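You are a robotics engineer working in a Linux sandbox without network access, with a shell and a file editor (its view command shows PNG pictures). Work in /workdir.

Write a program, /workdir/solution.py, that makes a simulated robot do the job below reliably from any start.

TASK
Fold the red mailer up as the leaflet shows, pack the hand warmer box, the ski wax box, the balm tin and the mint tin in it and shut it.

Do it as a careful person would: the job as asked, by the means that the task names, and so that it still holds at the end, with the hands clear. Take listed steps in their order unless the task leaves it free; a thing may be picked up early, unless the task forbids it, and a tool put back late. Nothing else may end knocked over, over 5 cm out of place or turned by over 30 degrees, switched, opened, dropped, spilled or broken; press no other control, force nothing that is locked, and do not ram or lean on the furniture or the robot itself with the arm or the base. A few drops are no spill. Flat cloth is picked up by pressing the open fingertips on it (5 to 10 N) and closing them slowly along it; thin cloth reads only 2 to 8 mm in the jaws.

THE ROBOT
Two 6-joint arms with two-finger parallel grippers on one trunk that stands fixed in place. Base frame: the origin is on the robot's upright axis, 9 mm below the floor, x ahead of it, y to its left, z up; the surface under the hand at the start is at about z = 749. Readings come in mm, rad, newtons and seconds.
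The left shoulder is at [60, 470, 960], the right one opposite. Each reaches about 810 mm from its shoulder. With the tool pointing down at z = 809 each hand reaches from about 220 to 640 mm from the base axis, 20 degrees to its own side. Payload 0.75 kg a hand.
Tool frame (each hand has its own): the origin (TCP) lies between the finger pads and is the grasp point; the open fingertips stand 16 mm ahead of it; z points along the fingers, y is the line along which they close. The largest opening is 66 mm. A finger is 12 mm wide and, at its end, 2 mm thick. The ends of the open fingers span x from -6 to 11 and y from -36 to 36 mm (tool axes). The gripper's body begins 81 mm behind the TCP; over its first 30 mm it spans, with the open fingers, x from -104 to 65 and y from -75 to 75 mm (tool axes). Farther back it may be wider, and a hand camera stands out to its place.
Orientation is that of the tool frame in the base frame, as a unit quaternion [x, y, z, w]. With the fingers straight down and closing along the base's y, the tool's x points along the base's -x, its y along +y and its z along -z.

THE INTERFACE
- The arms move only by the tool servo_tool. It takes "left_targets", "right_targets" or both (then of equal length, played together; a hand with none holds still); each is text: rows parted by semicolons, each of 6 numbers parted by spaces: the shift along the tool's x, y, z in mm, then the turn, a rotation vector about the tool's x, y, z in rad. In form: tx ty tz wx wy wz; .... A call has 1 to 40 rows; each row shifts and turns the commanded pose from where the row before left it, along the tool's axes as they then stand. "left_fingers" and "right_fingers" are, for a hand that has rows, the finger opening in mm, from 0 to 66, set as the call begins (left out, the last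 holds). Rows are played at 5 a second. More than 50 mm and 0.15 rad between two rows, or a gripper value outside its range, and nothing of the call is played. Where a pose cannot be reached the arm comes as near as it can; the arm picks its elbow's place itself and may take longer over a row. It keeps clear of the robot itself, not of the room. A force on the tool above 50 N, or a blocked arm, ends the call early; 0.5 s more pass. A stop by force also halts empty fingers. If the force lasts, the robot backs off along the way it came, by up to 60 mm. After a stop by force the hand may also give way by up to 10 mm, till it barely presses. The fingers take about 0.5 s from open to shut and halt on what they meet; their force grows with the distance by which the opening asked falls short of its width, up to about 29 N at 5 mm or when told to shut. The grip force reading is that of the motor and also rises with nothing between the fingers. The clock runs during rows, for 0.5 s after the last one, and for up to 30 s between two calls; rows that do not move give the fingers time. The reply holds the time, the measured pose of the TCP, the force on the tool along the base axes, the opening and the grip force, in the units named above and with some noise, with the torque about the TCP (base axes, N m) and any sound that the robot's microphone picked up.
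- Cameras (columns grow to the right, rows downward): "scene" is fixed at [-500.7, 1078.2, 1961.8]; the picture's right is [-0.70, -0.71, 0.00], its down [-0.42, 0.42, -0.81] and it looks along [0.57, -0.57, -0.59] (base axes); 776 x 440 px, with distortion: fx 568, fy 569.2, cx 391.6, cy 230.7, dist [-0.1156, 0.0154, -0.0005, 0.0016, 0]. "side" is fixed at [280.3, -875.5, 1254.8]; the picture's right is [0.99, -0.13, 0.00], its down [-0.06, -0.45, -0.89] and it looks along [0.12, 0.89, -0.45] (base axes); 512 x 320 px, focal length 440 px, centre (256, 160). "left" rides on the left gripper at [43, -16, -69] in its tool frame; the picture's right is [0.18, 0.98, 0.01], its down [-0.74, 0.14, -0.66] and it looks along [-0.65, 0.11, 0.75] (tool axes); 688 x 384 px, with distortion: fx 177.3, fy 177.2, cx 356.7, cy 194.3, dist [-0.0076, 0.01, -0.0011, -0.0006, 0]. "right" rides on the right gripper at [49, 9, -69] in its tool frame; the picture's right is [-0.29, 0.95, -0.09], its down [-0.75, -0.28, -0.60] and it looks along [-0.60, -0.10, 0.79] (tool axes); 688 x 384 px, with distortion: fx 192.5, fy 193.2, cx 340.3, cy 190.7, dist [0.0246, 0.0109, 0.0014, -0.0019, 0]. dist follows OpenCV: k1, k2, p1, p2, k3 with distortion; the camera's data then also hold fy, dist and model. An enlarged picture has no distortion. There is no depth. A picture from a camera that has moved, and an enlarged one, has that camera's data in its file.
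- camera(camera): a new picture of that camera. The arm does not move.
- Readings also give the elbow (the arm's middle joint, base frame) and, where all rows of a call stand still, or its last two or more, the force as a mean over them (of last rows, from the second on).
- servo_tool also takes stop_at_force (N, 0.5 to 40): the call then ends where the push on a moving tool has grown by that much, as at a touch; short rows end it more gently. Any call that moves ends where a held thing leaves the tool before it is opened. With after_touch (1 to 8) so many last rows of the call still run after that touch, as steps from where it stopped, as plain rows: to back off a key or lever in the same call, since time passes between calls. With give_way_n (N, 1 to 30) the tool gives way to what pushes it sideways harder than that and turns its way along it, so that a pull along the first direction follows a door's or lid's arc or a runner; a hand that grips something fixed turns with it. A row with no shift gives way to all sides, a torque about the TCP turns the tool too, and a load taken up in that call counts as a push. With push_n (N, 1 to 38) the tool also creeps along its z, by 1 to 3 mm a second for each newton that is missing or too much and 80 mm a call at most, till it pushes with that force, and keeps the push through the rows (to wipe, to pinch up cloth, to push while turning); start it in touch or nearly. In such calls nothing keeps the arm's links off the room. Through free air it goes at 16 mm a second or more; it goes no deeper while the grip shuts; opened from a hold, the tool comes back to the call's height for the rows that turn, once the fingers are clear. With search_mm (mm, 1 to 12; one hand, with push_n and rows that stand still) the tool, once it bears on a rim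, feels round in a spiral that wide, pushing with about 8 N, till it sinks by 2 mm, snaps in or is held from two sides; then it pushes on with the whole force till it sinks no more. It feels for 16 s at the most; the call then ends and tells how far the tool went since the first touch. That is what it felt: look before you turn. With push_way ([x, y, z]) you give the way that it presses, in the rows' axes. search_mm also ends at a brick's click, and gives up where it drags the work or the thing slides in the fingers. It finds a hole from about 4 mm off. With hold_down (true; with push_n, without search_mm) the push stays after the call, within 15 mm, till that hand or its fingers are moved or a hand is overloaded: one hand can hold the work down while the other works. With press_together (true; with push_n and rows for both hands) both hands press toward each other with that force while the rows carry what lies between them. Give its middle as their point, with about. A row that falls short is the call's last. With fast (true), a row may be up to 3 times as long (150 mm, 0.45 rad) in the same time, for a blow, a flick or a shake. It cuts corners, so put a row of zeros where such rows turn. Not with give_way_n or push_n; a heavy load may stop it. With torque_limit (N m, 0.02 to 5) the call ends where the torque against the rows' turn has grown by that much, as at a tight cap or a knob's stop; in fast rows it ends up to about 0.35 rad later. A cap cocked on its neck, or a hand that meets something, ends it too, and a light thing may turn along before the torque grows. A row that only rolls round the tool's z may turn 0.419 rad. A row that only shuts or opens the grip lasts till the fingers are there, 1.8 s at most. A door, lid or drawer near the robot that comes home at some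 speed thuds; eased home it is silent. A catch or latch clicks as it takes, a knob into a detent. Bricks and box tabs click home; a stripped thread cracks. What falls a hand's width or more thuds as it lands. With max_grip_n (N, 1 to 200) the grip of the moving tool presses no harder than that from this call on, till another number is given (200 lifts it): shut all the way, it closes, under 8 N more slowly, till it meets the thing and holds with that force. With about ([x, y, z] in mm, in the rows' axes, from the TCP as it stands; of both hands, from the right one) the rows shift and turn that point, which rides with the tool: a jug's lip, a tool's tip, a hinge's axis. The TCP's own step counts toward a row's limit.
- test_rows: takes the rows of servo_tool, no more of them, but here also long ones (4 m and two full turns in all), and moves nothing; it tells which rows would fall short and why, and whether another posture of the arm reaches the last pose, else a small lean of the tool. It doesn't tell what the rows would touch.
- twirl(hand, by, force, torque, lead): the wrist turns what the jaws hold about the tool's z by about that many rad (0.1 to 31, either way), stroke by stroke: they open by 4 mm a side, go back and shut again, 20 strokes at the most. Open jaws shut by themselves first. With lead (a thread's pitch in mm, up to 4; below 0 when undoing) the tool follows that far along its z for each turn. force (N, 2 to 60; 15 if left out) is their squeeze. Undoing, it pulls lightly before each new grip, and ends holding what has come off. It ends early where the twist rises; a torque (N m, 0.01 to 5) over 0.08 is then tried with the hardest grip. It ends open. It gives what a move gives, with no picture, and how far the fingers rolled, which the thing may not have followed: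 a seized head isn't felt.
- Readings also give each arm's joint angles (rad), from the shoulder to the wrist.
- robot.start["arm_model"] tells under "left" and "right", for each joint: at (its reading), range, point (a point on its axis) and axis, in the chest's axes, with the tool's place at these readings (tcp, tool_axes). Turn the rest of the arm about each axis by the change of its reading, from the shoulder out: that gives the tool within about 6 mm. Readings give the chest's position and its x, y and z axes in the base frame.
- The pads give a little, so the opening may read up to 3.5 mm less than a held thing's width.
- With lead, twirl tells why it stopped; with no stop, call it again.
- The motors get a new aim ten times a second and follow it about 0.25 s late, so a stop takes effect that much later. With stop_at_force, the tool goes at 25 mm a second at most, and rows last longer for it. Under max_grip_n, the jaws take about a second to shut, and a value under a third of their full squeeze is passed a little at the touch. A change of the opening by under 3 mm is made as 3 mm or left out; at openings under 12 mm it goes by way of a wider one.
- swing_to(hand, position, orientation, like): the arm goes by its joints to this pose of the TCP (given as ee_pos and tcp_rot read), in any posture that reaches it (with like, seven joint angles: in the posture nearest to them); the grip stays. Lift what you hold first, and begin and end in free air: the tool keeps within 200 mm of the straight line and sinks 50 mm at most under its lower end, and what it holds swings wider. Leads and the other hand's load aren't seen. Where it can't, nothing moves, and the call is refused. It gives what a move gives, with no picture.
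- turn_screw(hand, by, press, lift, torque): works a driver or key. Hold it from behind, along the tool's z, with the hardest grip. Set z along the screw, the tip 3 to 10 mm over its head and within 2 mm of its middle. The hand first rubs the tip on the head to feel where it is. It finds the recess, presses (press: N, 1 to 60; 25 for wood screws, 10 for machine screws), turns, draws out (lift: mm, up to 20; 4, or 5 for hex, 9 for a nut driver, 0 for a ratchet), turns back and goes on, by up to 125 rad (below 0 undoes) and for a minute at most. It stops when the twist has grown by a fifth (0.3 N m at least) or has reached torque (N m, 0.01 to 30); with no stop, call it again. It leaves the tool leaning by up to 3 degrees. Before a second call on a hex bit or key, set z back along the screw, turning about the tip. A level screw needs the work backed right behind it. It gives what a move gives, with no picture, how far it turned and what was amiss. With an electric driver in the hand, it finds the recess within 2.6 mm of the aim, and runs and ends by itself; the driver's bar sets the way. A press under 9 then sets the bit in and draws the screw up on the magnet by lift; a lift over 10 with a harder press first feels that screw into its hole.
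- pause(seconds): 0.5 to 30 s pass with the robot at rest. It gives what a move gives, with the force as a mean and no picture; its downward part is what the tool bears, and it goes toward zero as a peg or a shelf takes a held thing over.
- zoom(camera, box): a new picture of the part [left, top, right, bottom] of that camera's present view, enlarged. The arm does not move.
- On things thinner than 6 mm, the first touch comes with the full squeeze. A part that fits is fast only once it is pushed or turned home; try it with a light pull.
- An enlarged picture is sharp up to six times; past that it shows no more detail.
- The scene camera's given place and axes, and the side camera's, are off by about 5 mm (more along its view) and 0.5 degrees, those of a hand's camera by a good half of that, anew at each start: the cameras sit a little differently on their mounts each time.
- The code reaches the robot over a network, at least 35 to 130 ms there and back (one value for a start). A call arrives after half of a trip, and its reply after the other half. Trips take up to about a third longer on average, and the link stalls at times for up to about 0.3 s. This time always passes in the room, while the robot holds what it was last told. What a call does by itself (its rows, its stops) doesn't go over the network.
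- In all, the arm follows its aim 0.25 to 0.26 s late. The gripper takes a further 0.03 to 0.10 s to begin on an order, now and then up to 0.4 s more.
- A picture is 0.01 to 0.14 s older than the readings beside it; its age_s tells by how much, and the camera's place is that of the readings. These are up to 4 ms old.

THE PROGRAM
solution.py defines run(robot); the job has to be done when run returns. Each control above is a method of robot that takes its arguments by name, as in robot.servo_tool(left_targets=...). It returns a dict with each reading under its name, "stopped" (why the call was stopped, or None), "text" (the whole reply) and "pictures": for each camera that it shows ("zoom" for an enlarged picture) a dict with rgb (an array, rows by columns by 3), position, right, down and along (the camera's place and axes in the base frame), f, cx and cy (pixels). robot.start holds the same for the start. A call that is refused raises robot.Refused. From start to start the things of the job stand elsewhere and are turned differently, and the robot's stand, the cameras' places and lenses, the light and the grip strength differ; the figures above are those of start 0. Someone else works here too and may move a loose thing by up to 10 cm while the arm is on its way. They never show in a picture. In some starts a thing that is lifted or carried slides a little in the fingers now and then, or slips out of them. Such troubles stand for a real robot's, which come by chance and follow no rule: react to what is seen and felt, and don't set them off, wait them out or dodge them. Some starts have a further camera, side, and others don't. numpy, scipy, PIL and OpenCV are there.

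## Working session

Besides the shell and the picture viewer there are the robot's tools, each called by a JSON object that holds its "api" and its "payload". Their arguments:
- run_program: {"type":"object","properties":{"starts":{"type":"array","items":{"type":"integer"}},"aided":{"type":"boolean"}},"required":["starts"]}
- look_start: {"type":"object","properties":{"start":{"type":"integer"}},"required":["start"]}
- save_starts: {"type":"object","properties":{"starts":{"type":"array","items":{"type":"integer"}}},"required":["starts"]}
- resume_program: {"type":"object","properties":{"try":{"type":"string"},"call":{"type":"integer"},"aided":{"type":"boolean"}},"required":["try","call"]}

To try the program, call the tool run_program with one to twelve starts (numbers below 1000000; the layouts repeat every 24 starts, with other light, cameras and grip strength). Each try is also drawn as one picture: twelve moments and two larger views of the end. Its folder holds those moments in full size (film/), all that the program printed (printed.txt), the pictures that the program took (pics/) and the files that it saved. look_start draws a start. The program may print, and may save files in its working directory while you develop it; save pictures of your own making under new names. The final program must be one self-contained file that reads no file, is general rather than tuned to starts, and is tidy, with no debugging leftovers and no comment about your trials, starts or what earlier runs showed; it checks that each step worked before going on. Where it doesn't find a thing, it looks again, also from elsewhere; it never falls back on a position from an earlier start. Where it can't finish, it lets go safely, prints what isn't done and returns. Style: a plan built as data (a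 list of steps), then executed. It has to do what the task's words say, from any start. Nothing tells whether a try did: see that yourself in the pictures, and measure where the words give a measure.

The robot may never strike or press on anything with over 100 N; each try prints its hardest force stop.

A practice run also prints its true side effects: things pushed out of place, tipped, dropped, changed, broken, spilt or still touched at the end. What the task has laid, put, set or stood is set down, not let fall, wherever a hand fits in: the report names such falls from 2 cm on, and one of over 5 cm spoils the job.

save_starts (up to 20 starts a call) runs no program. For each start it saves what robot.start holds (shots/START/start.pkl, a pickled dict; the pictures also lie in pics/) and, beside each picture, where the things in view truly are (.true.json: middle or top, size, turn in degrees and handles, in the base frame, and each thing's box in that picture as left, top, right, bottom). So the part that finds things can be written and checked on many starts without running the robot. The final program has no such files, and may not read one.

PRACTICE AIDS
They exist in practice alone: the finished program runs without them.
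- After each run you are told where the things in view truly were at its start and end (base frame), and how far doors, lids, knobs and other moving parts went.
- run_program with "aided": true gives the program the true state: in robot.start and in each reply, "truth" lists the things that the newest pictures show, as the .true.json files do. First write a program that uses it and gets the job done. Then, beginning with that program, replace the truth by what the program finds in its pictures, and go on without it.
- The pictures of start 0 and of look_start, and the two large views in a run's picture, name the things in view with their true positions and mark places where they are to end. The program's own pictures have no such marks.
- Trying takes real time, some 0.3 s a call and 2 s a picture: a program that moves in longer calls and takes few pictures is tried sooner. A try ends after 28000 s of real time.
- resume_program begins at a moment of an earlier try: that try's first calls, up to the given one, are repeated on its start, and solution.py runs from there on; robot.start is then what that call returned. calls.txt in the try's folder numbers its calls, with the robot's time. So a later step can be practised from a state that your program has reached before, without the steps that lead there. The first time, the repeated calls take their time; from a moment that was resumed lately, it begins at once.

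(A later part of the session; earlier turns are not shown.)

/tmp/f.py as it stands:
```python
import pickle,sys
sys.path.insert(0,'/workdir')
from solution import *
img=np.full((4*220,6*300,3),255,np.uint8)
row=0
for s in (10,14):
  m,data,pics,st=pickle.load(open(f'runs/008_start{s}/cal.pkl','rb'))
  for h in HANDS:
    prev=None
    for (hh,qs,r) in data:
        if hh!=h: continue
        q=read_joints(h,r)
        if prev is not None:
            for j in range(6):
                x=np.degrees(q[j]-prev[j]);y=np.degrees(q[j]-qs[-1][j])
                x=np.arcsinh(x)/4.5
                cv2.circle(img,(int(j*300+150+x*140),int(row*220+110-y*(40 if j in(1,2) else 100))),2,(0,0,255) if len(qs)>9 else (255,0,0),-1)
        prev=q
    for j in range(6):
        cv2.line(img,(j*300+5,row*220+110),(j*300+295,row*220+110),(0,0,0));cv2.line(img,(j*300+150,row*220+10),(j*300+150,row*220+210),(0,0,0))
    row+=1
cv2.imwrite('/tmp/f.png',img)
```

```bash
cd /workdir && cat src/40_views.py src/45_sight.py
```

```text
# ---------------------------------------------------------------- pictures

def tone(value):
    """Pixel values on a scale on which light and shade leave the differences between the channels alone."""
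    return np.log((value + 15) / (330 - value))


def panel_rims(step=4.0):
    """Points along the rims of all panels: the number of the panel, the point and the way along the rim."""
    rims = [(k, (*(a + (b - a) * (i + 0.5) / n), CARD / 2), (*unit(b - a), 0))
            for k, (_, _, _, outline) in enumerate(PANELS.values()) for a, b in zip(outline, np.roll(outline, -1, 0))
            for n in [round(np.linalg.norm(b - a) / step)] for i in range(n)]
    return [np.array(column) for column in zip(*rims)]


RIM_PANEL, RIM_POINT, RIM_WAY = panel_rims()
CORNER_PANEL = np.concatenate([[k] * len(panel[3]) for k, panel in enumerate(PANELS.values())])
CORNER_POINT = np.array([(x, y, CARD / 2) for panel in PANELS.values() for x, y in panel[3]])
CORNER_RANGE = [np.flatnonzero(CORNER_PANEL == k) for k in range(len(PANELS))]


def carried(poses, points):
    """Each point moved by a pose of its own."""
    return np.einsum("nij,nj->ni", poses[:, :3, :3], points) + poses[:, :3, 3]


class View:
    """A picture without its distortion. Points given to it are in the frame of its camera."""

    def __init__(self, picture, arm=None):
        self.focal = vec(picture["f"], picture.get("fy", picture["f"]))
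        self.centre = vec(picture["cx"], picture["cy"]) - 0.5
        lens = np.array([(self.focal[0], 0, self.centre[0]), (0, self.focal[1], self.centre[1]), (0, 0, 1)])
        bend = np.array(picture.get("dist", np.zeros(5)), float)
        rgb = np.ascontiguousarray(picture["rgb"], np.float32)
        self.rgb = cv2.GaussianBlur(cv2.undistort(rgb, lens, bend), (0, 0), 0.6)
        self.clear = (cv2.undistort(np.ones(rgb.shape[:2], np.float32), lens, bend) > 0.99).astype(np.uint8)
        self.redness = tone(self.rgb[..., 0]) - tone(self.rgb[..., 1])
        u, _, v = np.linalg.svd(np.array([picture["right"], picture["down"], picture["along"]], float).T)
        self.given = pose(u @ v, picture["position"])
        if arm:
            self.hand, self.q = arm.hand, arm.q
            self.mount = inv(forward(arm.hand, arm.q)) @ self.given

    def judge(self, table, card):
        """From the redness of the table and of the card: how much each pixel speaks for card (1) or against (-1)."""
        red, green = self.rgb[..., 0], self.rgb[..., 1]
        evidence = np.clip((self.redness - 0.55 * table - 0.45 * card) / (0.2 * (card - table)), -1, 1)
        lit = np.where(evidence > 0, red - 15, green - 8) / 20
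        self.evidence = (evidence * np.clip(lit, 0, 1) * self.clear).astype(np.float32)
        self.coarse = cv2.resize(self.evidence, None, fx=0.5, fy=0.5, interpolation=cv2.INTER_AREA)
        self.excess = np.maximum(red + 15 - 345 / (1 + np.exp(-tone(green) - table)), 0).astype(np.float32)

    def pixels(self, points):
        return points[..., :2] / np.maximum(points[..., 2:], 1) * self.focal + self.centre

    def sample(self, image, pixels):
        shape = pixels.shape[:-1]
        pixels = np.clip(pixels, -9, 9999).astype(np.float32).reshape(len(pixels), -1, 2)
        return cv2.remap(image, pixels, None, cv2.INTER_LINEAR).reshape(shape + image.shape[2:])

    def hide(self, corners, margin=4):
        """Mark what a convex body covers."""
        front, rear = corners[corners[:, 2] > 4], corners[corners[:, 2] <= 4]
        if len(front):
            a, b = front[:, None], rear[None]
            cuts = (a + (b - a) * (a[..., 2:] - 4) / (a[..., 2:] - b[..., 2:])).reshape(-1, 3)
            hull = cv2.convexHull(np.clip(self.pixels(np.vstack([front, cuts])), -2e4, 2e4).astype(np.int32))
            cv2.fillPoly(self.clear, [hull], 0)
            cv2.polylines(self.clear, [hull], True, 0, 2 * margin)

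    def silhouette(self, poses, scale=1.0):
        """Where the panels at these poses fill the picture."""
        mask = np.zeros([round(n * scale) for n in self.clear.shape], np.uint8)
        pixels = (self.pixels(carried(poses[CORNER_PANEL], CORNER_POINT)) + 0.5) * scale - 0.5
        pixels = np.clip(pixels * 16, -1e5, 1e5).astype(np.int32)
        for corners in CORNER_RANGE:
            cv2.fillConvexPoly(mask, pixels[corners], 1, shift=4)
        return mask

    def contour(self, poses):
        """The rim points that stand out against the background: panel, point, pixel and outward way in the picture."""
        facing = -np.sign(np.einsum("ni,ni->n", poses[:, :3, 2], poses[:, :3, 3]))
        points, poses_of = RIM_POINT + np.outer(facing[RIM_PANEL], EZ * CARD / 2), poses[RIM_PANEL]
        local = carried(poses_of, points)
        pixels = self.pixels(local)
        way = self.pixels(carried(poses_of, points + RIM_WAY)) - pixels
        outward = way[:, ::-1] * (-1, 1) * (facing[RIM_PANEL] / (np.linalg.norm(way, axis=1) + 1e-9))[:, None]
        beyond = 2 + 3 * self.focal[0] / np.maximum(local[:, 2:], 1)
        probes = pixels[:, None] + outward[:, None] * (beyond * (0, 0, 1) + (-2.5, 2.5, 0))[..., None]
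        keep = ((self.sample(self.silhouette(poses), probes) == (1, 0, 0)).all(1)
                & self.sample(self.clear, probes).all(1) & (local[:, 2] > 30))
        return RIM_PANEL[keep], points[keep], pixels[keep], outward[keep]

    def edges(self, pixels, outward, reach):
        """How far outward of each pixel the red ends, within reach; nan where it does not."""
        steps = np.arange(-reach - 2, reach + 2.1, 0.5)
        lines = pixels[:, None] + outward[:, None] * steps[:, None]
        excess, evidence = self.sample(self.excess, lines), self.sample(self.evidence, lines)
        fall = excess[:, 2:-4] - excess[:, 4:-2]
        before, fall, after = fall[:, :-2], fall[:, 1:-1], fall[:, 2:]
        is_edge = (evidence[:, :-8] > 0.3) & (evidence[:, 8:] < -0.3) & (fall >= before) & (fall > after)
        merit = is_edge * fall / (1 + (steps[4:-4] / reach) ** 2)
        best = np.arange(len(pixels)), merit.argmax(1)
        peak = (after - before)[best] / (4 * (2 * fall - before - after)[best] + 1e-9)
        return np.where(merit[best] > 1.5, steps[4:-4][best[1]] + peak, np.nan)
# ---------------------------------------------------------------- finding the mailer and the arms' errors
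# All unknowns stand in one vector (mm and degrees): the mailer's x, y and turn, the table's height, the creases,
# and for each arm its joints' zeros, its shoulder's place and its camera's seat.

PLACE, TABLE, FOLDS = slice(0, 3), 3, slice(4, 20)
ERRORS = {"left": slice(20, 35), "right": slice(35, 50)}
ERROR_SPREAD = vec(2, 0.6, 0.6, 3, 3, 3, 1.5, 1.5, 1.5, 3.5, 3.5, 3.5, 0.3, 0.3, 0.3)
WOBBLE = vec(0.35, 0.35, 0.35, 0.001, 0.001, 0.001)       # of a hand's camera from picture to picture, mm and rad
PLATFORM = block((-200, 170), (-650, 650), (770, 835))
LABEL = block((-60, 60), (125, 195), (0,))


@functools.lru_cache(maxsize=64)
def stacked_panel_poses(angles):
    return np.array(list(panel_poses(dict(zip(CREASES, angles))).values()))


def blank_cover(points):
    """Which 2-D points of the mailer frame the flat blank covers."""
    return np.max([inside_by(panel[3], points) for panel in PANELS.values()], 0) > -2


class Sight(Rig):
    """Looks at the mailer with the hands' cameras and fits its outline."""

    def __init__(self, robot):
        super().__init__(robot)
        self.errors = np.zeros(30)
        self.redness = {}            # for each hand's camera: of the table and of the card
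        self.latest = {hand: View(robot.start["pictures"][hand], self.arms[hand]) for hand in HANDS}
        self.screens = []            # corners of things that may hide the mailer

    def placed(self, x, y, yaw):
        return pose(turn(EZ, yaw), (x, y, self.table))

    def unknowns(self):
        return np.r_[self.box[:2, 3], heading(self.box), self.table, [self.folds[c] for c in CREASES], self.errors]

    def adopt(self, x):
        self.table, self.errors = x[TABLE], x[20:].copy()
        self.box, self.folds = self.placed(*x[PLACE]), dict(zip(CREASES, x[FOLDS]))
        for hand, arm in self.arms.items():
            arm.zero, arm.shift = np.radians(x[ERRORS[hand]][:6]), x[ERRORS[hand]][6:9]

    def camera(self, view, x=None):
        e = (self.unknowns() if x is None else x)[ERRORS[view.hand]]
        return (pose(p=e[6:9]) @ forward(view.hand, view.q + np.radians(e[:6])) @ view.mount
                @ pose(rot(np.radians(e[12:])), e[9:12]))

    def seen_poses(self, view, x, camera=None):
        """The panels' poses in the frame of the camera."""
        camera = self.camera(view, x) if camera is None else camera
        return inv(camera) @ pose(turn(EZ, x[2]), x[[0, 1, TABLE]]) @ stacked_panel_poses(tuple(x[FOLDS]))

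    def find_blank(self, pictures):
        """The rough place of the flat blank: where its shape best matches the red in all pictures, seen from above."""
        cell = 8.0
        ground = np.dstack(np.mgrid[-150:1050:cell, -750:750:cell])
        patch = np.dstack(np.mgrid[-320:321:cell, -320:321:cell])
        maps = []
        for name, picture in pictures.items():
            view = View(picture)
            pixels = view.pixels(apply(inv(view.given), np.dstack([ground, ground[..., 0] * 0 + self.table])))
            redness, lit = view.sample(view.redness, pixels), view.sample(view.rgb, pixels)[..., 0] > 70
            if lit.sum() > 200:
                level = (np.percentile(redness[lit], 40) + max(1.1, np.percentile(redness[lit], 98))) / 2
                maps.append((np.clip((redness - level) * 5, -1, 1) * lit, 9 if name in HANDS else 3))
        best = (0, None)
        for yaw in range(-180, 180, 4):
            shape = blank_cover(patch @ turn(EZ, yaw)[:2, :2]).astype(np.float32)
            score = sum(cv2.GaussianBlur(cv2.dilate(cv2.filter2D(m.astype(np.float32), -1, shape),
                                                    np.ones((slack, slack))), (0, 0), 1) for m, slack in maps)
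            at = np.unravel_index(np.argmax(score), ground.shape[:2])
            best = max(best, (np.max(score) / shape.sum(), (*ground[at], yaw)), key=lambda found: found[0])
        if best[0] < 0.3:
            raise Trouble("the flat mailer is not in sight")
        self.box = self.placed(*best[1])

    def screen(self, view, margin=4):
        """Mark in a view what the robot and other things cover."""
        inward, other = inv(self.camera(view)), self.arms[OTHER[view.hand]]
        arm = self.arms[view.hand]
        for corners in hand_hulls(arm.width)[:3]:
            view.hide(apply(inward @ arm.true_pose(view.q), corners), margin)
        joints = [T[:3, 3] for T in links(other.hand, other.q + other.zero)]
        cube = block(*[(-38, 38)] * 3)
        bodies = [apply(other.true_pose(), corners) for corners in hand_hulls(other.width)] + self.screens + [PLATFORM]
        bodies += [np.vstack([cube + joints[a], cube + joints[b]]) for a, b in ((1, 2), (2, 4))]
        lid = self.box @ panel_poses(self.folds)["lid"]
        if inv(inward @ lid)[2, 3] < 0:
            bodies.append(apply(lid, LABEL))
        for corners in bodies:
            view.hide(apply(inward, corners))

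    def photograph(self, hand, margin=4):
        view = self.latest[hand] = View(self.robot.camera(camera=hand)["pictures"][hand], self.arms[hand])
        self.screen(view, margin)
        if hand in self.redness:
            view.judge(*self.redness[hand])
        return view

    def outlooks(self, hand, target, count, gap, distances=(220, 430)):
        """Views toward a point that this hand can reach, as yet without a picture."""
        arm, points, found = self.arms[hand], np.vstack([self.card_points()[::3], self.things]), []
        for _ in range(100 * count):
            tilt, around, roll, up = self.random.uniform((0, 0, 0, 8), (62, 360, 360, 34))
            R = turn(EZ, around) @ turn(EY, 180 - tilt) @ turn(EZ, roll)
            T = pose(R, target - R[:, 2] * self.random.uniform(*distances)) @ pose(turn(EY, up))
            room, q = arm.postures([T @ pose(p=-self.latest[hand].mount[:3, 3])])[self.random.integers(2)]
            if room > 8 and self.clearance(hand, q, 66, points) > gap:
                view = copy.copy(self.latest[hand])
                view.q, view.clear = q, np.ones_like(view.clear)
                self.screen(view)
                found.append(view)
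                if len(found) == count:
                    break
        return found

    def visit(self, hand, outlooks, worth, margin=4):
        """Take a picture from the outlook that is worth the most."""
        arm = self.arms[hand]
        for view in sorted(outlooks, key=lambda view: 0.12 * np.abs(view.q - arm.q).sum() - worth(view))[:4]:
            try:
                self.travel(hand, view.q)
            except NoWay:
                continue
            self.take(self.robot.pause(seconds=0.5))
            return self.photograph(hand, margin)
        raise NoWay("the %s hand finds no place to look from" % hand)

    def equations(self, view, x, free, reach=None):
        """Normal equations for the free unknowns from the edges in one view (with no reach: those to be expected),
        and how many edge points agree with x and how many were looked for."""
        camera = self.camera(view, x)
        poses = self.seen_poses(view, x, camera)
        panel, points, pixels, outward = view.contour(poses)
        if len(pixels) < 5:
            return np.zeros((len(free), len(free))), np.zeros(len(free)), 0, 0
        local = carried(poses[panel], points)
        moved = [carried(self.seen_poses(view, x + 0.01 * (np.arange(len(x)) == k), camera if k < 20 else None)[panel],
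                         points) for k in free]
        moved += [apply(pose(rot(e[3:]), e[:3]), local) for e in np.diag(WOBBLE * 0.01)]
        slopes = ((view.pixels(np.array(moved)) - pixels) * outward).sum(-1).T * 100
        slopes = np.c_[slopes, np.full(len(slopes), 0.3)]
        offset = view.edges(pixels, outward, reach) if reach else np.zeros(len(pixels))
        grain = 0.6 + 0.6 * view.focal[0] / local[:, 2]
        weight = np.nan_to_num(1 / (1 + (offset / (0.3 * (reach or 1))) ** 2)) / (grain + 0.1 * (reach or 2)) ** 2
        H, b = (slopes.T * weight) @ slopes, (slopes.T * weight) @ np.nan_to_num(offset)
        n = len(free)
        share = H[:n, n:] @ np.linalg.inv(H[n:, n:] + np.eye(7))
        sides = view.sample(view.evidence, pixels[:, None] + outward[:, None] * [[-2], [2]]) if reach else 0
        wrong = (sides * vec(-1, 1) > 0.5).any(-1)
        return H[:n, :n] - share @ H[n:, :n], b[:n] - share @ b[n:], (np.abs(offset) < 1.5 * grain).sum(), wrong.sum()

    def fit(self, views, x, expected, spread, reaches=(6, 4, 3, 2, 2)):
        """Fit the unknowns to the edges: the unknowns, how well the free ones are known, and the share of the
        outline that agrees."""
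        free, x = np.flatnonzero(spread), x.copy()
        for reach in reaches:
            H, b, right, wrong = map(sum, zip(*(self.equations(view, x, free, reach) for view in views)))
            trust = 1 / (spread[free] ** 2 + 0.3 * (x - expected)[free] ** 2)
            H = H + np.diag(trust)
            x[free] += np.linalg.solve(H, b - trust * (x - expected)[free])
        return x, H, right / (right + wrong + 5)

    def search(self, views, x, expected, spread, rounds):
        """A random search for the unknowns that make the silhouettes cover the most red: their score and they."""
        free = np.flatnonzero(spread)
        odds = np.sqrt(spread[free]) / np.sqrt(spread[free]).sum()
        cameras = [self.camera(view, x) for view in views]
        areas = [(2 * np.linalg.norm(C[:3, 3] - self.box[:3, 3]) / v.focal[0]) ** 2 for v, C in zip(views, cameras)]

        def score(y):
            covered = sum(area * np.vdot(view.coarse, view.silhouette(
                self.seen_poses(view, y, camera if free[-1] < 20 else None), 0.5).astype(np.float32))
                for view, camera, area in zip(views, cameras, areas))
            return covered - 120 * np.log1p(((y - expected)[free] / spread[free]) ** 2).sum()

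        best = score(x)
        for _ in range(rounds):
            y, picks = x.copy(), self.random.choice(free, self.random.integers(1, 4), p=odds)
            y[picks] += self.random.normal(size=len(picks)) * spread[picks] * 10 ** self.random.uniform(-1.2, 0.5)
            if picks[0] in CHILD and self.random.uniform() < 0.4:
                y[CHILD[picks[0]]] -= (y - x)[picks[0]] * self.random.uniform(0.5, 2)
            y[FOLDS] = np.clip(y[FOLDS], -25, 155)
            merit = score(y)
            if merit > best:
                best, x = merit, y
        return best, x

    def gain(self, view, x, free, known):
        return np.linalg.slogdet(known + self.equations(view, x, free)[0])[1]

    def learn_colours(self, views, x, slack):
        """Measure the redness of the table and of the card, slack pixels to either side of the expected outline."""
        table, card = [], []
        for view in views:
            mask = view.silhouette(self.seen_poses(view, x))
            depth = cv2.distanceTransform(mask, cv2.DIST_L2, 3) - cv2.distanceTransform(1 - mask, cv2.DIST_L2, 3)
            usable = (view.clear > 0) & (view.rgb[..., 0] > 55)
            card += list(view.redness[usable & (depth > slack / 2)])
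            table += list(view.redness[usable & (depth < -slack) & (depth > -slack - 25)])
        if min(len(card), len(table)) < 100 or np.percentile(card, 60) < np.median(table) + 0.25:
            raise Trouble("the mailer is not where it was first seen")
        self.redness[views[0].hand] = np.median(table), np.percentile(card, 60)
        for view in views:
            view.judge(*self.redness[view.hand])

    def calibrate(self, count=11):
        """Find the arms' errors, the table's height and the blank's place from pictures of the blank from all round."""
        expected, views, hands = self.unknowns(), [], sorted(HANDS, key=lambda hand: -SIDE[hand] * self.box[1, 3])
        x, spread = expected.copy(), np.r_[20, 20, 3, 8, np.zeros(46)]
        for hand in hands:
            self.withdraw(OTHER[hand])
            spread[ERRORS[hand]] = ERROR_SPREAD
            free, own = np.flatnonzero(spread), []
            known = np.diag(spread[free] ** -2.0) + sum(self.equations(view, x, free)[0] for view in views)
            rough = np.r_[spread[:3] * (not views), np.zeros(47)]
            rough[ERRORS[hand]][[0, 3, 4, 5]] = 3
            for k in range(count):
                outlooks = self.outlooks(hand, apply(self.box, (0, 60, 0)), 25, 90 if k < 2 else 40)
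                own.append(self.visit(hand, outlooks, lambda view: self.gain(view, x, free, known), 12))
                self.learn_colours(own, x, 5 if k else 25)
                if k < 3:
                    x = self.search(own, x, expected, rough, 700)[1]
                x, known, agreed = self.fit(views[::3] + own, x, expected, spread, (12, 8, 5, 3, 2)[3 * (k > 4):])
                self.adopt(x)
            views += own
        x, known, agreed = self.fit(views, x, expected, spread, (4, 2, 2))
        if agreed < 0.8:
            raise Trouble("the pictures of the flat mailer do not agree")
        self.adopt(x)
        return views

    def look(self, hands=HANDS, changed=()):
        """Find where the mailer lies and how it is folded now. changed: the creases that were worked on."""
        expected = self.unknowns()
        spread = np.r_[12, 12, 6, 0, [15 if c in changed else 4 if abs(self.folds[c]) > 4 else 1 for c in CREASES],
                       np.zeros(30)]
        free, x, views = np.flatnonzero(spread), expected, []
        known = np.diag(spread[free] ** -2.0)
        for k in range(7):
            hand = hands[k // 2 % len(hands)]
            self.grip(hand, 66)
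            outlooks = self.outlooks(hand, self.card_points().mean(0), 20, 45 + 10 * k, (240 + 20 * k, 430))
            views.append(self.visit(hand, outlooks, lambda view: self.gain(view, x, free, known)))
            starts = [x] + [expected + self.random.normal(size=50) * spread * 3 for _ in range(4 * (k > 1))]
            x = max((self.search(views, start, expected, spread, 800) for start in starts), key=lambda a: a[0])[1]
            x, known, agreed = self.fit(views, x, expected, spread)
            doubt = np.sqrt(np.diag(np.linalg.inv(known)))[:3]
            if agreed > 0.8:
                self.adopt(x)
                if k > 0 and doubt.max() < 0.5 + 0.1 * k and agreed > 0.95 - 0.025 * k:
                    return
        raise Trouble("the mailer's shape cannot be made out")


CHILD = {4 + CREASES.index(PANELS[name][0]): 4 + k for k, name in reversed(list(enumerate(CREASES)))
         if PANELS[name][0] != "floor"}
```

```bash
cd /workdir && cat exp/dev.py exp/ops.py; for f in f1 f2 f5 f7 f9 f10 f12 f13; do echo "## $f"; cat exp/$f.py; done
```

```text
import pickle,traceback
from PIL import Image
np.set_printoptions(precision=1,suppress=True,linewidth=200)
NAMES={'front wall':'front','back wall':'back','lid':'lid','tuck flap':'tuck'}
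for a,b in (('left','-'),('right','+')):
    for c,d in (('outer wall','outer'),('wall top','top'),('inner wall','inner'),('front ear','front ear'),('back ear','back ear'),('lid wing','wing')): NAMES[a+' '+c]=d+b
CAL={'left':([-0.87,0.12,-0.31,1.06,-0.9,-.39],[-.27,1.4,-.18,.24]),'right':([.28,.08,-.18,-.37,-.37,-.84],[-.26,-.77,-.83,-.63])}
CAMS={'scene': {'position': [157.3, 726.9, 1506.8], 'right': [-0.9119, -0.4105, 0.0], 'down': [-0.2776, 0.6168, -0.7365], 'along': [0.3023, -0.6716, -0.6764], 'f': 508.4, 'cx': 386.0, 'cy': 214.2}, 'side': {'position': [-41.3, 1223.5, 1169.7], 'right': [-0.9194, -0.3933, 0.0], 'down': [-0.0932, 0.2179, -0.9715], 'along': [0.3821, -0.8932, -0.237], 'f': 439.6, 'cx': 256.0, 'cy': 160.0}}
def short(k): return k.replace('front ear','fe').replace('back ear','be').replace('outer','o').replace('inner','i').replace('top','t').replace('wing','w').replace('front','F').replace('back','B')
class X(Rig):
    def __init__(s,robot,folds={}):
        Rig.__init__(s,robot);s.folds.update(folds);s.table=733.6;s.log=open('log.txt','w',buffering=1);s.take(robot.start);s.n=0
        for h in HANDS:
            dq,b=CAL[h];a=s.arms[h];a.zero=np.radians(dq);a.zero[0]+=np.radians(b[3])
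            a.shift=np.array(b[:3])+(turn(EZ,b[3])-np.eye(3))@(shoulder(h)-vec(357,6,733))
    def sync(s):
        for h in HANDS: s.swing(h,s.arms[h].q-vec(0,.004,0,0,0,0))
    def take(s,r):
        Rig.take(s,r);s.t=r.get('time_s',0);s.fresh=set();s.last=r;s.items=getattr(s,'items',{})
        for t in r.get('truth',[]):
            if t['name']=='red mailer': s.tbox=pose(turn(EZ,t['yaw']),(*t['centre'][:2],733.6));s.m=(t['centre'],t['yaw'],t['tilt'])
            elif 'now' in t: s.folds[NAMES[t['name'][11:]]]=t['now'];s.fresh.add(NAMES[t['name'][11:]])
            else: s.items[t['name']]=t
        for t in r.get('truth',[]):
            n=NAMES.get(t['name'][11:],'');w=n.split()[0] if 'ear' in n else None
            if w and w not in s.fresh and s.m[2]<1:
                c=apply(inv(s.tbox),t['centre']);a=23.3*math.sin(math.radians(t['now']))
                s.folds[w]=math.degrees(math.atan2(c[2]-1.4,abs(c[1])-51.5)-math.atan2(a,28));s.fresh.add(w)
        if s.box is None: s.box=s.tbox
        ex=[l for l in r['text'].split('\n') if not l.startswith(('left_','right_','time_s','chest','left joints','right joints','stops so'))]
        if ex: s.say('TEXT',str(ex)[:300])
    def look(s,*a): s.box=s.tbox
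    def say(s,*a): print(*a,file=s.log)
    def show(s,tag,h=None):
        o=''
        if h: a=s.arms[h];p=tip_of(inv(s.box)@a.true_pose());o='%s e%s w%.1f'%(h[0],p-tip_of(inv(s.box)@a.true_pose(a.aim)),a.width)
        s.say(tag,int(s.t),o,'M %.0f %.0f %.0f y%.0f t%.0f'%(*s.m[0],*s.m[1:]),' '.join('%s=%.0f'%(short(k),v) for k,v in s.folds.items() if abs(v)>=2 and k in s.fresh and k in getattr(s,'only',CREASES)))
    def snap(s,p=(0,0,50),r=170,cams=()):
        for cam in cams:
            s.n+=1
            if cam in HANDS: Image.fromarray(s.robot.camera(camera=cam)['pictures'][cam]['rgb']).save('s_%02d.png'%s.n);continue
            c=CAMS[cam];d=apply(s.box,p)-c['position'];z=d@c['along'];u=d@c['right']/z*c['f']+c['cx'];v=d@c['down']/z*c['f']+c['cy'];k=r/z*c['f']
            Image.fromarray(s.robot.zoom(camera=cam,box=[max(0,int(u-k)),max(0,int(v-k*.6)),int(u+k),int(v+k*.6)])['pictures']['zoom']['rgb']).save('s_%02d.png'%s.n)
    def home(s,h):
        T=tool_at((330,SIDE[h]*330,s.table+200),(0,SIDE[h]*.2,1),(0.3*SIDE[h],1,0))
        s.travel(h,s.arms[h].readings_for(T,vec(0,0,1.5,0,1.5,0))[0])
def run(robot):
    s=X(robot)
    try: main(s)
    except Exception as e: s.say([(f.name,f.lineno) for f in traceback.extract_tb(e.__traceback__)],repr(e),[np.degrees(a.q) for a in s.arms.values()]);print('EXC',e)
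def crank(s,hands,hinge,d,Lp,top=42,press=12):
    d=vec(*d,0);hinge=vec(*hinge,0);w=min(66,Lp+10);s.look()
    def T(face,a,h,w):
        t=math.radians(a);back=d*math.sin(t)+EZ*math.cos(t);across=d*math.cos(t)-EZ*math.sin(t)
        return s.box@tool_at(hinge+d*3+EZ*(CARD+h+2*max(0,math.sin(t)))-across*w/2,back,across*face)
    (h,_,face),q=s.choose([(h,[T(f,-2.2,25,w),T(f,-2.2,0,w),T(f,top,0,w)],f) for h in hands for f in (1,-1)])
    P=(0,0,-press)
    s.travel(h,q,w);s.move({h:[T(face,-2.2,8,w)]});s.move({h:[T(face,-2.2,0,w)]},step=3)
    s.move({h:[T(face,-2.2,0,w)]},push=P)
    s.move({h:[T(face,-2.2,0,w)]*3},push=P,opening=0,max_grip_n=9);s.show('shut',h)
    w=s.arms[h].width
    s.move({h:[T(face,a,0,w) for a in np.linspace(5,top,7)]},push=P);s.show('top',h)
    s.move({h:[T(face,top,0,w)]*3},opening=66)
    s.move({h:[T(face,top,10,w),T(face,20,45,w)]});s.show('up',h)
def stages(folds,keys,step=8):
    out=[{**folds,**keys[0]}]
    for k in keys[1:]:
        a=out[-1];n=max(1,math.ceil(max(abs(v-a[c]) for c,v in k.items())/step))
        out+=[{**a,**{c:a[c]+(v-a[c])*(i+1)/n for c,v in k.items()}} for i in range(n)]
    return out
def pinch(s,hands,panel,at,toward,keys,back,low=None,faces=(1,-1),to=None,out=40,w=24,then=None):
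    "keys: list of fold dicts; back: folds at release; low: (at, angle) for a low approach"
    s.look();F=stages(s.folds,keys);G=stages(F[-1],[{},back]);A=s.box;B=A if to is None else to
    def way(face):
        T=pinch_pose(s.folds,panel,at,toward,face)
        if low: U=pinch_pose(F[0],panel,at,toward,face);T=pose(p=tip_of(pinch_pose(s.folds,panel,low,toward,face))-tip_of(U))@U
        P=[A@backed(T,out),A@T]+[blend(A,B,i/(len(F)-1))@pinch_pose(f,panel,at,toward,face) for i,f in enumerate(F)]+[B@pinch_pose(f,panel,at,toward,face) for f in G]
        return P+[backed(P[-1],out)]
    (h,P,face),q=s.choose([(h,way(f),f) for h in hands for f in faces],6,None if to is not None else [s.card_points(f,[panel]) for f in [s.folds]*2+F+G+G[-1:]]);s.say(panel,h,face,np.degrees(q),round(s.merit,2))
    s.face=face;s.travel(h,q,w);s.move({h:P[1:2]},step=8);s.show('at',h)
    s.move({h:P[2:3]*3},opening=0,max_grip_n=200);s.show('shut',h)
    s.move({h:P[3:2+len(F)]});s.show('fold',h);s.snap()
    if then: then()
    s.move({h:P[2+len(F):-1]});s.grip(h,w);s.move({h:P[-1:]},step=12);s.show('free',h)
def place(x,y,yaw): return pose(turn(EZ,yaw),(x,y,733.6))
def hold(s,h,at,back,across,press=8,w=60,to=None):
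    s.look();B=s.box if to is None else to
    def T(f,z,M=s.box): return M@tool_at((*at,CARD+z+5.6*math.hypot(*unit(back)[:2])),back,vec(*across)*f)
    (h,_,f),q=s.choose([(h,[T(f,30),T(f,0),T(f,0,B)],f) for f in (1,-1)])
    s.travel(h,q,w);s.move({h:[T(f,8)]});s.move({h:[T(f,0)]},step=3)
    if to is not None: s.move({h:[T(f,0)]},push=(0,0,-5));s.move({h:[T(f,0,B)]},step=8,push=(0,0,-5))
    s.move({h:[T(f,0,B)]},push=(0,0,-press));s.show('hold',h)
def lift(s,h,by=40):
    a=s.arms[h];s.move({h:[raised(a.true_pose(a.aim),by)]},step=12);s.show('lift',h)
def strip(s,h,tag,cams=('side',)):
    s.look();sg=1 if tag=='+' else -1;O,Tp,I='outer'+tag,'top'+tag,'inner'+tag
    def P(p,a,skew=0):
        a=math.radians(a);return s.box@tool_at((sg*p[0],0,p[1]),(sg*math.cos(a),-skew,math.sin(a)),(-math.sin(a),0,sg*math.cos(a)))
    def on(o,r=57): return (93.3+r*math.cos(math.radians(o)),1.4+r*math.sin(math.radians(o)))
    A=[P((226,30),42),P((222,12),42),P((198,12),42),P((175,40),42),P(on(35),42)]
    B=[P(on(o),a,k) for o,a,k in ((50,52,0),(68,68,0),(85,85,.25))]
    C=[P(on(o,r),a,.25) for o,a,r in ((70,92,58),(50,100,59),(30,108,60),(10,112,60))]
    D=[P(on(o,60),a,.25) for o,a in ((30,105),(45,98))]
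    _,q=s.choose([(h,A+B+C+D)]);s.say(np.degrees(q))
    s.travel(h,q,22);s.move({h:A[1:]},step=8);s.move({h:A[-1:]});s.show('in',h);s.snap(cams=cams)
    s.grip(h,0);s.show('shut',h);s.move({h:B});s.show('outer',h);s.move({h:C});s.show('top',h);s.snap(cams=cams)
    s.move({h:D});s.grip(h,24);s.move({h:[backed(D[-1],75)]});s.show('free',h)
def ears(s,h,tag,lean=45,u=35,v=20):
    sg=1 if tag=='+' else -1;s.look();l=math.radians(lean)
    def P(p,f): return s.box@tool_at(p,(sg*math.sin(l),0,math.cos(l)),f*EY)
    def way(wall,f):
        sy=1 if wall=='back' else -1;E=wall+' ear'+tag
        def at(e,u): return apply(panel_poses({wall:s.folds[wall],E:e})[E],(sg*(90+u),sy*(51.5+v),-2))
        return [P(p,f) for p in [at(-22,70),at(-35,u+5)]+[at(e,u) for e in range(0,151,15)]],[P(p,f) for p in [at(110,u),at(80,u+3),(sg*155,0,25)]]
    (_,_,f),q=s.choose([(h,sum(way('back',f)+way('front',f),[]),f) for f in (1,-1) ]);s.say(s.merit)
    s.travel(h,q,0)
    for wall in ('back','front'):
        A,B=way(wall,f);s.move({h:A},step=10);s.show('in',h);s.move({h:B},step=10);s.show('out',h)
def flatten(s,h,wall,x,r=46,Fs=(0,4,8,14,20)):
    sy=1 if wall=='back' else -1;s.look();b0=s.folds[wall]
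    def P(b,face,r=r):
        lean=math.radians(np.interp(b,(40,100),(50,15)))
        return s.box@tool_at(outside_point({wall:b},wall,(x,sy*(51.5+r)))+panel_poses({wall:b})[wall][:3,2]*-5.6*abs(math.sin(math.radians(b)+lean)),(0,sy*math.sin(lean),math.cos(lean)),face*EX)
    def way(f):
        A=P(b0,f,57);return [pose(p=s.box[:3,:3]@vec(0,sy*35,0))@A,A]+[P(b,f,np.interp(b,(b0,105),(57,r))) for b in np.arange(b0+8,136,8)]
    (_,W,f),q=s.choose([(h,way(f),f) for f in (-sy,)]);s.say(W[0][:3,0],np.degrees(q))
    s.travel(h,q,30);s.move({h:W[1:]},step=8);s.show('on',h)
    for b,F in [(143,0)]+[(151,F) for F in Fs]+[(160,20)]:
        s.move({h:[P(b,f)]},step=3,push=(0,0,-F));s.show('p%d %d'%(b,F),h)
    s.snap(cams=('side',))
    s.move({h:[P(b,f) for b in (140,130,120,110,100,90)]},step=8);s.show('up',h)
    s.move({h:[pose(p=s.box[:3,:3]@vec(0,sy*45,15))@P(90,f)]},step=5);s.show('off',h)
def grab(s,h,panel,at,toward,keys,faces=(1,-1),out=40,w=24,go=True):
    s.look();F=stages(s.folds,[{}]+keys);A=s.box
    def way(face):
        P=[A@pinch_pose(f,panel,at,toward,face) for f in F];return [backed(P[0],out)]+P
    (h,P,face),q=s.choose([(h,way(f),f) for f in faces],6,[s.card_points(f,[panel]) for f in F[:1]+F]);s.say(panel,h,face,np.degrees(q),round(s.merit,2))
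    s.face=face;s.travel(h,q,w);s.move({h:P[1:2]},step=8);s.show('at',h)
    s.move({h:P[1:2]*3},opening=0,max_grip_n=200);s.show('shut',h)
    if go: s.move({h:P[2:]});s.show('set',h)
def letgo(s,h,w=24,out=40):
    a=s.arms[h];s.grip(h,w);s.move({h:[backed(a.true_pose(a.aim),out)]},step=12);s.show('letgo',h)
def roll2(s,h,tag,mid,r=30,cams=('side',)):
    s.look();sg=1 if tag=='+' else -1;O,Tp,I='outer'+tag,'top'+tag,'inner'+tag
    def P(o,t,i):
        f={O:o,Tp:t,I:i};B=outside_point(f,I,(sg*(158.1+r),-8));lam=math.radians(min(56,180-o-(t+i)/2))
        c=vec(sg*math.cos(lam),0,-math.sin(lam));n=panel_poses(f)[O][:3,2];w=(outside_point(f,O,(sg*120,0))-B)@n/(c@n);w=55 if w<0 or w>55 or o<80 else w
        return s.box@tool_at(B+c*w/2,(sg*math.sin(lam),-np.interp(o+t+i,(200,260),(0,.42)),math.cos(lam)),-sg*c),w
    F=[P(*a) for a in ((22,49,10),(35,49,10),(48,52,10),(60,55,10),(72,59,11),(82,62,12))]
    G=[P(88,75,15)]+[P(90,90,i) for i in (18,34,48,60,70,79,90)];s.say([int(w) for T,w in F+G])
    _,q=s.choose([(h,[backed(F[0][0],15)]+[T for T,w in F+G])]);s.say(np.degrees(q))
    s.travel(h,q,F[-1][1]);s.move({h:[T for T,w in F]},step=10,loose=True);s.show('up',h);mid()
    for k,(T,w) in enumerate(G[:-1]):
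        s.move({h:[T]},opening=w,step=8,loose=True,max_grip_n=15);s.show('r%d'%k,h)
        if k==2: s.snap(cams=cams)
    T=G[-1][0];s.heard=''
    for n in range(3):
        s.move({h:[T]*4},opening=0,max_grip_n=20,loose=True);s.show('sq',h)
        if 'click' not in s.heard: s.move({h:[raised(T,-3)]*2},push=(0,0,-28),step=2,loose=True);s.show('down',h)
        s.move({h:[raised(T,-3)]},loose=True);s.move({h:[raised(T,-3)]*2},opening=20,loose=True)
        if 'click' in s.heard: break
    s.show('open',h);s.move({h:[backed(T,60)]});s.show('free',h);s.snap(cams=cams)
def wallhold(s,h,tag,to):
    s.look();sg=1 if tag=='+' else -1;T=tool_at((sg*90,-10,42),(0,-.42,1),-sg*EX)
    _,q=s.choose([(h,[s.box@backed(T,40),s.box@T,to@T])]);s.travel(h,q,30);s.move({h:[s.box@T]},step=8);s.grip(h,0,20);s.move({h:[to@T]},step=8)
    s.move({h:[to@T]},push=(0,0,-3));s.show('wallhold',h)
def pack(s,name,x,z):
    s.look();t=s.items[name];W=t['size'][1]
    def G(M,z): return M@tool_at((0,0,z+7),(0,-.38,1),EX)
    P=G(s.box@pose(p=(x,2,0)),z);assert (inv(s.box)@P)[1,0]>0
    ch=[(h,[raised(A,40),A],A) for h in HANDS for k in (90,270) for A in [G(place(*t['centre'][:2],t['yaw']+k),0)]]
    (h,_,A),q=s.choose(ch,66);s.say(h,s.merit);s.home(OTHER[h])
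    s.travel(h,q,66);s.move({h:[A]},step=8);s.grip(h,0,9);s.show('got',h);s.move({h:[raised(A,110)]})
    _,q=s.choose([(h,[raised(P,85),P])]);s.travel(h,q);s.move({h:[raised(P,8)]},step=10);s.move({h:[P]},step=3);s.show('put',h);s.snap(cams=(h,))
    s.grip(h,W+5);s.move({h:[raised(P,85)]});s.show('left',h);s.say(apply(inv(s.tbox),s.items[name]['centre']))
    return z+t['size'][2]
def shut(s,h,tag,M,cams=('side',)):
    s.look();g=OTHER[h];sg=1 if tag=='+' else -1;Wg='wing'+tag;V='wing'+('-' if sg>0 else '+');BOX={'back':90};w0=s.folds[Wg]
    def pin(lid,wing,M=M): return M@pinch_pose({**BOX,'lid':lid,Wg:wing},Wg,(sg*118,165),90-sg*43,sg)
    def poke(lid,wing,off=0): return M@tool_at(apply(panel_poses({**BOX,'lid':lid,V:wing})[V],(-sg*(82+36),172,-2.5-off)),(-sg*.8,0,.6),-sg*EY)
    s.home(g)
    P=[backed(pin(0,w0,s.box),35),pin(0,w0,s.box)]+[pin(0,w0,blend(s.box,M,u)) for u in (.25,.5,.75,1)]
    _,q=s.choose([(h,P+[pin(0,96),pin(34,96)])]);s.say(s.merit);s.travel(h,q,20);s.move({h:P[1:2]},step=8);s.grip(h,0);s.move({h:P[2:]},step=8);s.show('moved',h);s.look()
    _,q=s.choose([(g,[poke(0,40,15),poke(0,94),poke(34,94)])]);s.say(s.merit);s.travel(g,q,0)
    ws=(45,60,75,86,95)
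    s.move({h:[pin(0,max(w,w0)) for w in (65,85,95,96,96)],g:[poke(0,w) for w in (45,60,80,100,115)]},step=6,loose=True);s.show('poke',g)
    for ls in ((10,20),(28,34)):
        s.move({h:[pin(l,95) for l in ls],g:[poke(l,115) for l in ls]},step=6,loose=True);s.show('lower',h)
    s.move({h:[pin(34,91)],g:[poke(34,88)]},loose=True);s.move({g:[poke(34,88,40)]},loose=True);s.show('away',g);s.snap((0,30,100),cams=cams)
    def over(lid,t,w=None,a=35,b=33,lam=None,off=0):
        f={**BOX,'lid':lid,'tuck':t};A=outside_point(f,'tuck',(-sg*25,208.5+a));B=outside_point(f,'lid',(-sg*25,208.5-b));c=unit(A-B) if lam is None else turn(EX,lam)@-EY
        w=w or np.linalg.norm(A-B);up=np.cross(c,EX);up*=np.sign(up[2])
        return lambda face:(M@tool_at(B+c*w/2+up*off,up-sg*.25*EX,face*c),w)
    t0=max(60,s.folds['tuck'])
    W=[over(34,t0,off=35),over(34,t0)]+[over(l,t) for l,t in ((40,t0+5),(45,88),(49,102),(53,116),(60,117),(65,114))]+[over(70,106,a=28)]+[over(70,95,w,lam=20) for w in (50,66)]+[over(l,90,66,lam=k) for l,k in ((80,8),(90,0))]
    (_,_,face),q=s.choose([(g,[w(f)[0] for w in W],f) for f in (1,-1)]);s.say(s.merit,face);W=[w(face) for w in W];s.travel(g,q,W[0][1])
    for k,(T,w) in enumerate(W[1:]):
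        s.move({g:[T]},opening=w,step=6,loose=True,max_grip_n=15);s.show('k%d'%k,g)
        if k==0: letgo(s,h,12,25);s.move({h:[pose(p=M[:3,:3]@vec(sg*50,0,20))@backed(pin(34,90),25)]})
        if k in (4,7): s.snap((0,30,100),cams=cams)
    s.move({g:[T]*2},push=(0,0,-10));s.show('press',g)
    s.move({g:[raised(T,60)]});s.show('end',g);s.take(s.robot.pause(seconds=10));s.show('end',g);s.snap(cams=cams)
## f1
def run(robot):
    s=X(robot);L,R=HANDS;s.sync();s.home(L)
    pinch(s,[R],'front',(45,-78),-90,[{'front':82},{'front':125}],{'front':85},to=place(345,-40,-108))
    crank(s,[R],(90,73),(-1,0),46.5)
    E='back ear+'
    pinch(s,[R],E,(117,87),45,[{E:60,'back':0},{E:30,'back':40},{E:0,'back':95}],{'back':60,E:10},low=(122,85))
    s.snap()
## f2
def run(robot):
    s=X(robot);L,R=HANDS;s.sync()
    E='back ear+'
    pinch(s,[R],E,(117,87),45,[{E:10,'back':58},{E:0,'back':80},{'back':140}],{'back':80},low=(117,87),to=place(355,-10,-90))
    crank(s,[L],(-158.1,25),(1,0),55.1)
    hold(s,L,(-135,0),(-.5,0,1),(0,1,0))
    pinch(s,[R],E,(117,87),45,[{E:5},{E:30,'back':85},{E:130}],{E:85,'back':80})
    E='front ear+'
    pinch(s,[R],E,(120,-85),-70,[{E:5},{E:30,'front':85},{E:135}],{E:85,'front':80})
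    lift(s,L);s.snap()
## f5
def flatten(s,h,wall,x,r=46,Fs=(0,4,8,14,20)):
    sy=1 if wall=='back' else -1;s.look();b0=s.folds[wall]
    def P(b,face,r=r):
        lean=math.radians(np.interp(b,(40,100),(50,15)))
        return s.box@tool_at(outside_point({wall:b},wall,(x,sy*(51.5+r)))+panel_poses({wall:b})[wall][:3,2]*-5.6*abs(math.sin(math.radians(b)+lean)),(0,sy*math.sin(lean),math.cos(lean)),face*EX)
    def way(f):
        A=P(b0,f,57);return [pose(p=s.box[:3,:3]@vec(0,sy*35,0))@A,A]+[P(b,f,np.interp(b,(b0,105),(57,r))) for b in np.arange(b0+8,136,8)]
    (_,W,f),q=s.choose([(h,way(f),f) for f in (-sy,)]);s.say(W[0][:3,0],np.degrees(q))
    s.travel(h,q,30);s.move({h:W[1:]},step=8);s.show('on',h)
    for b,F in [(143,0)]+[(151,F) for F in Fs]+[(160,20)]:
        s.move({h:[P(b,f)]},step=3,push=(0,0,-F));s.show('p%d %d'%(b,F),h)
    s.snap(cams=('side',))
    s.move({h:[P(b,f) for b in (140,130,120,110,100,90)]},step=8);s.show('up',h)
    s.move({h:[pose(p=s.box[:3,:3]@vec(0,sy*45,15))@P(90,f)]},step=5);s.show('off',h)
def main(s):
    L,R=HANDS;s.sync();s.folds.update({'front':78,'back':42})
    s.home(R)
    hold(s,R,(180,0),(.4,0,1),(0,1,0),w=60)
    flatten(s,L,'front',0)
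    s.home(L);lift(s,R);s.show('end')
## f7
def main(s):
    L,R=HANDS;s.sync();s.move({R:[s.arms[R].true_pose()]},push=(0,0,-8));s.folds.update({'front':86,'back':66})
    ears(s,L,'-');lift(s,R)
    hold(s,L,(-130,0),(-.4,0,1),(0,1,0),w=50,to=place(360,-15,-90))
    ears(s,R,'+')
    strip(s,R,'+',cams=());lift(s,L)
    E='back ear-'
    grab(s,L,E,(-117,87),124,[{E:80,'back':70}])
    def mid():
        s.move({L:[s.box@pinch_pose({E:80,'back':b},E,(-117,87),124,s.face) for b in (77,84,90)]});s.show('set',L)
    roll2(s,R,'+',mid,cams=('side','right'))
    letgo(s,L)
## f9
def main(s):
    L,R=HANDS;s.sync();s.folds.update({'front':89,'back':90,'inner-':13,'back ear+':90})
    s.home(L)
    wallhold(s,R,'+',place(380,-10,-90))
    ears(s,L,'-')
    strip(s,L,'-',cams=())
    roll2(s,L,'-',lambda:0,cams=())
    letgo(s,R,30)
## f10
def main(s):
    L,R=HANDS;s.sync();s.look();h=L;sg=-1
    def T(z,lam,w):
        l=math.radians(lam);c=vec(sg*math.cos(l),0,-math.sin(l))
        return s.box@tool_at(vec(sg*94.7,-8,z)-c*w/2,(sg*math.sin(l),-.42,math.cos(l)),-sg*c)
    s.heard=''
    s.move({h:[T(30,0,26)]*2},opening=26,loose=True);s.show('open',h)
    s.move({h:[T(17,0,30)]},opening=30,step=3,loose=True);s.show('deep',h)
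    for g in (10,20,200):
        s.move({h:[T(17,0,16)]*4},opening=0,max_grip_n=g,loose=True);s.show('sq%d'%g,h)
        if 'click' in s.heard: break
    if 'click' not in s.heard:
        for lam in (6,12,0,-8):
            s.move({h:[T(17,lam,s.arms[h].width)]*2},loose=True);s.show('lam%d'%lam,h)
    s.move({h:[T(17,0,10)]*2},opening=22,loose=True);s.show('open',h)
## f12
def main(s):
    L,R=HANDS;s.sync();s.look()
    for k in CREASES: s.folds[k]=0 if k in('lid','tuck','wing+','wing-') else 89.5
    s.only=('back','lid','tuck','wing+','wing-')
    grab(s,R,'wing+',(114,172),35,[{'wing+':112}],faces=(1,),go=False)
    pinch(s,[L],'tuck',(-58,240),158,[{},{'tuck':128}],{'tuck':74})
    grab(s,L,'wing-',(-114,172),145,[{'wing-':112},{'wing-':58}],faces=(-1,))
    s.move({R:[s.box@pinch_pose(f,'wing+',(114,172),35,1) for f in stages({'back':89.5,'wing+':0},[{},{'wing+':112},{'wing+':60}])]});s.show('w',R)
    letgo(s,L);letgo(s,R);s.snap((0,30,100),cams=('scene',))
    shut(s,L,'-',cams=('scene',))
## f13
def main(s):
    L,R=HANDS;s.sync();s.look()
    for k in CREASES: s.folds[k]={'lid':0,'tuck':66,'wing+':53,'wing-':53}.get(k,89.5)
    s.only=('back','lid','tuck','wing+','wing-')
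    shut(s,L,'-',s.box,cams=('side',))
```

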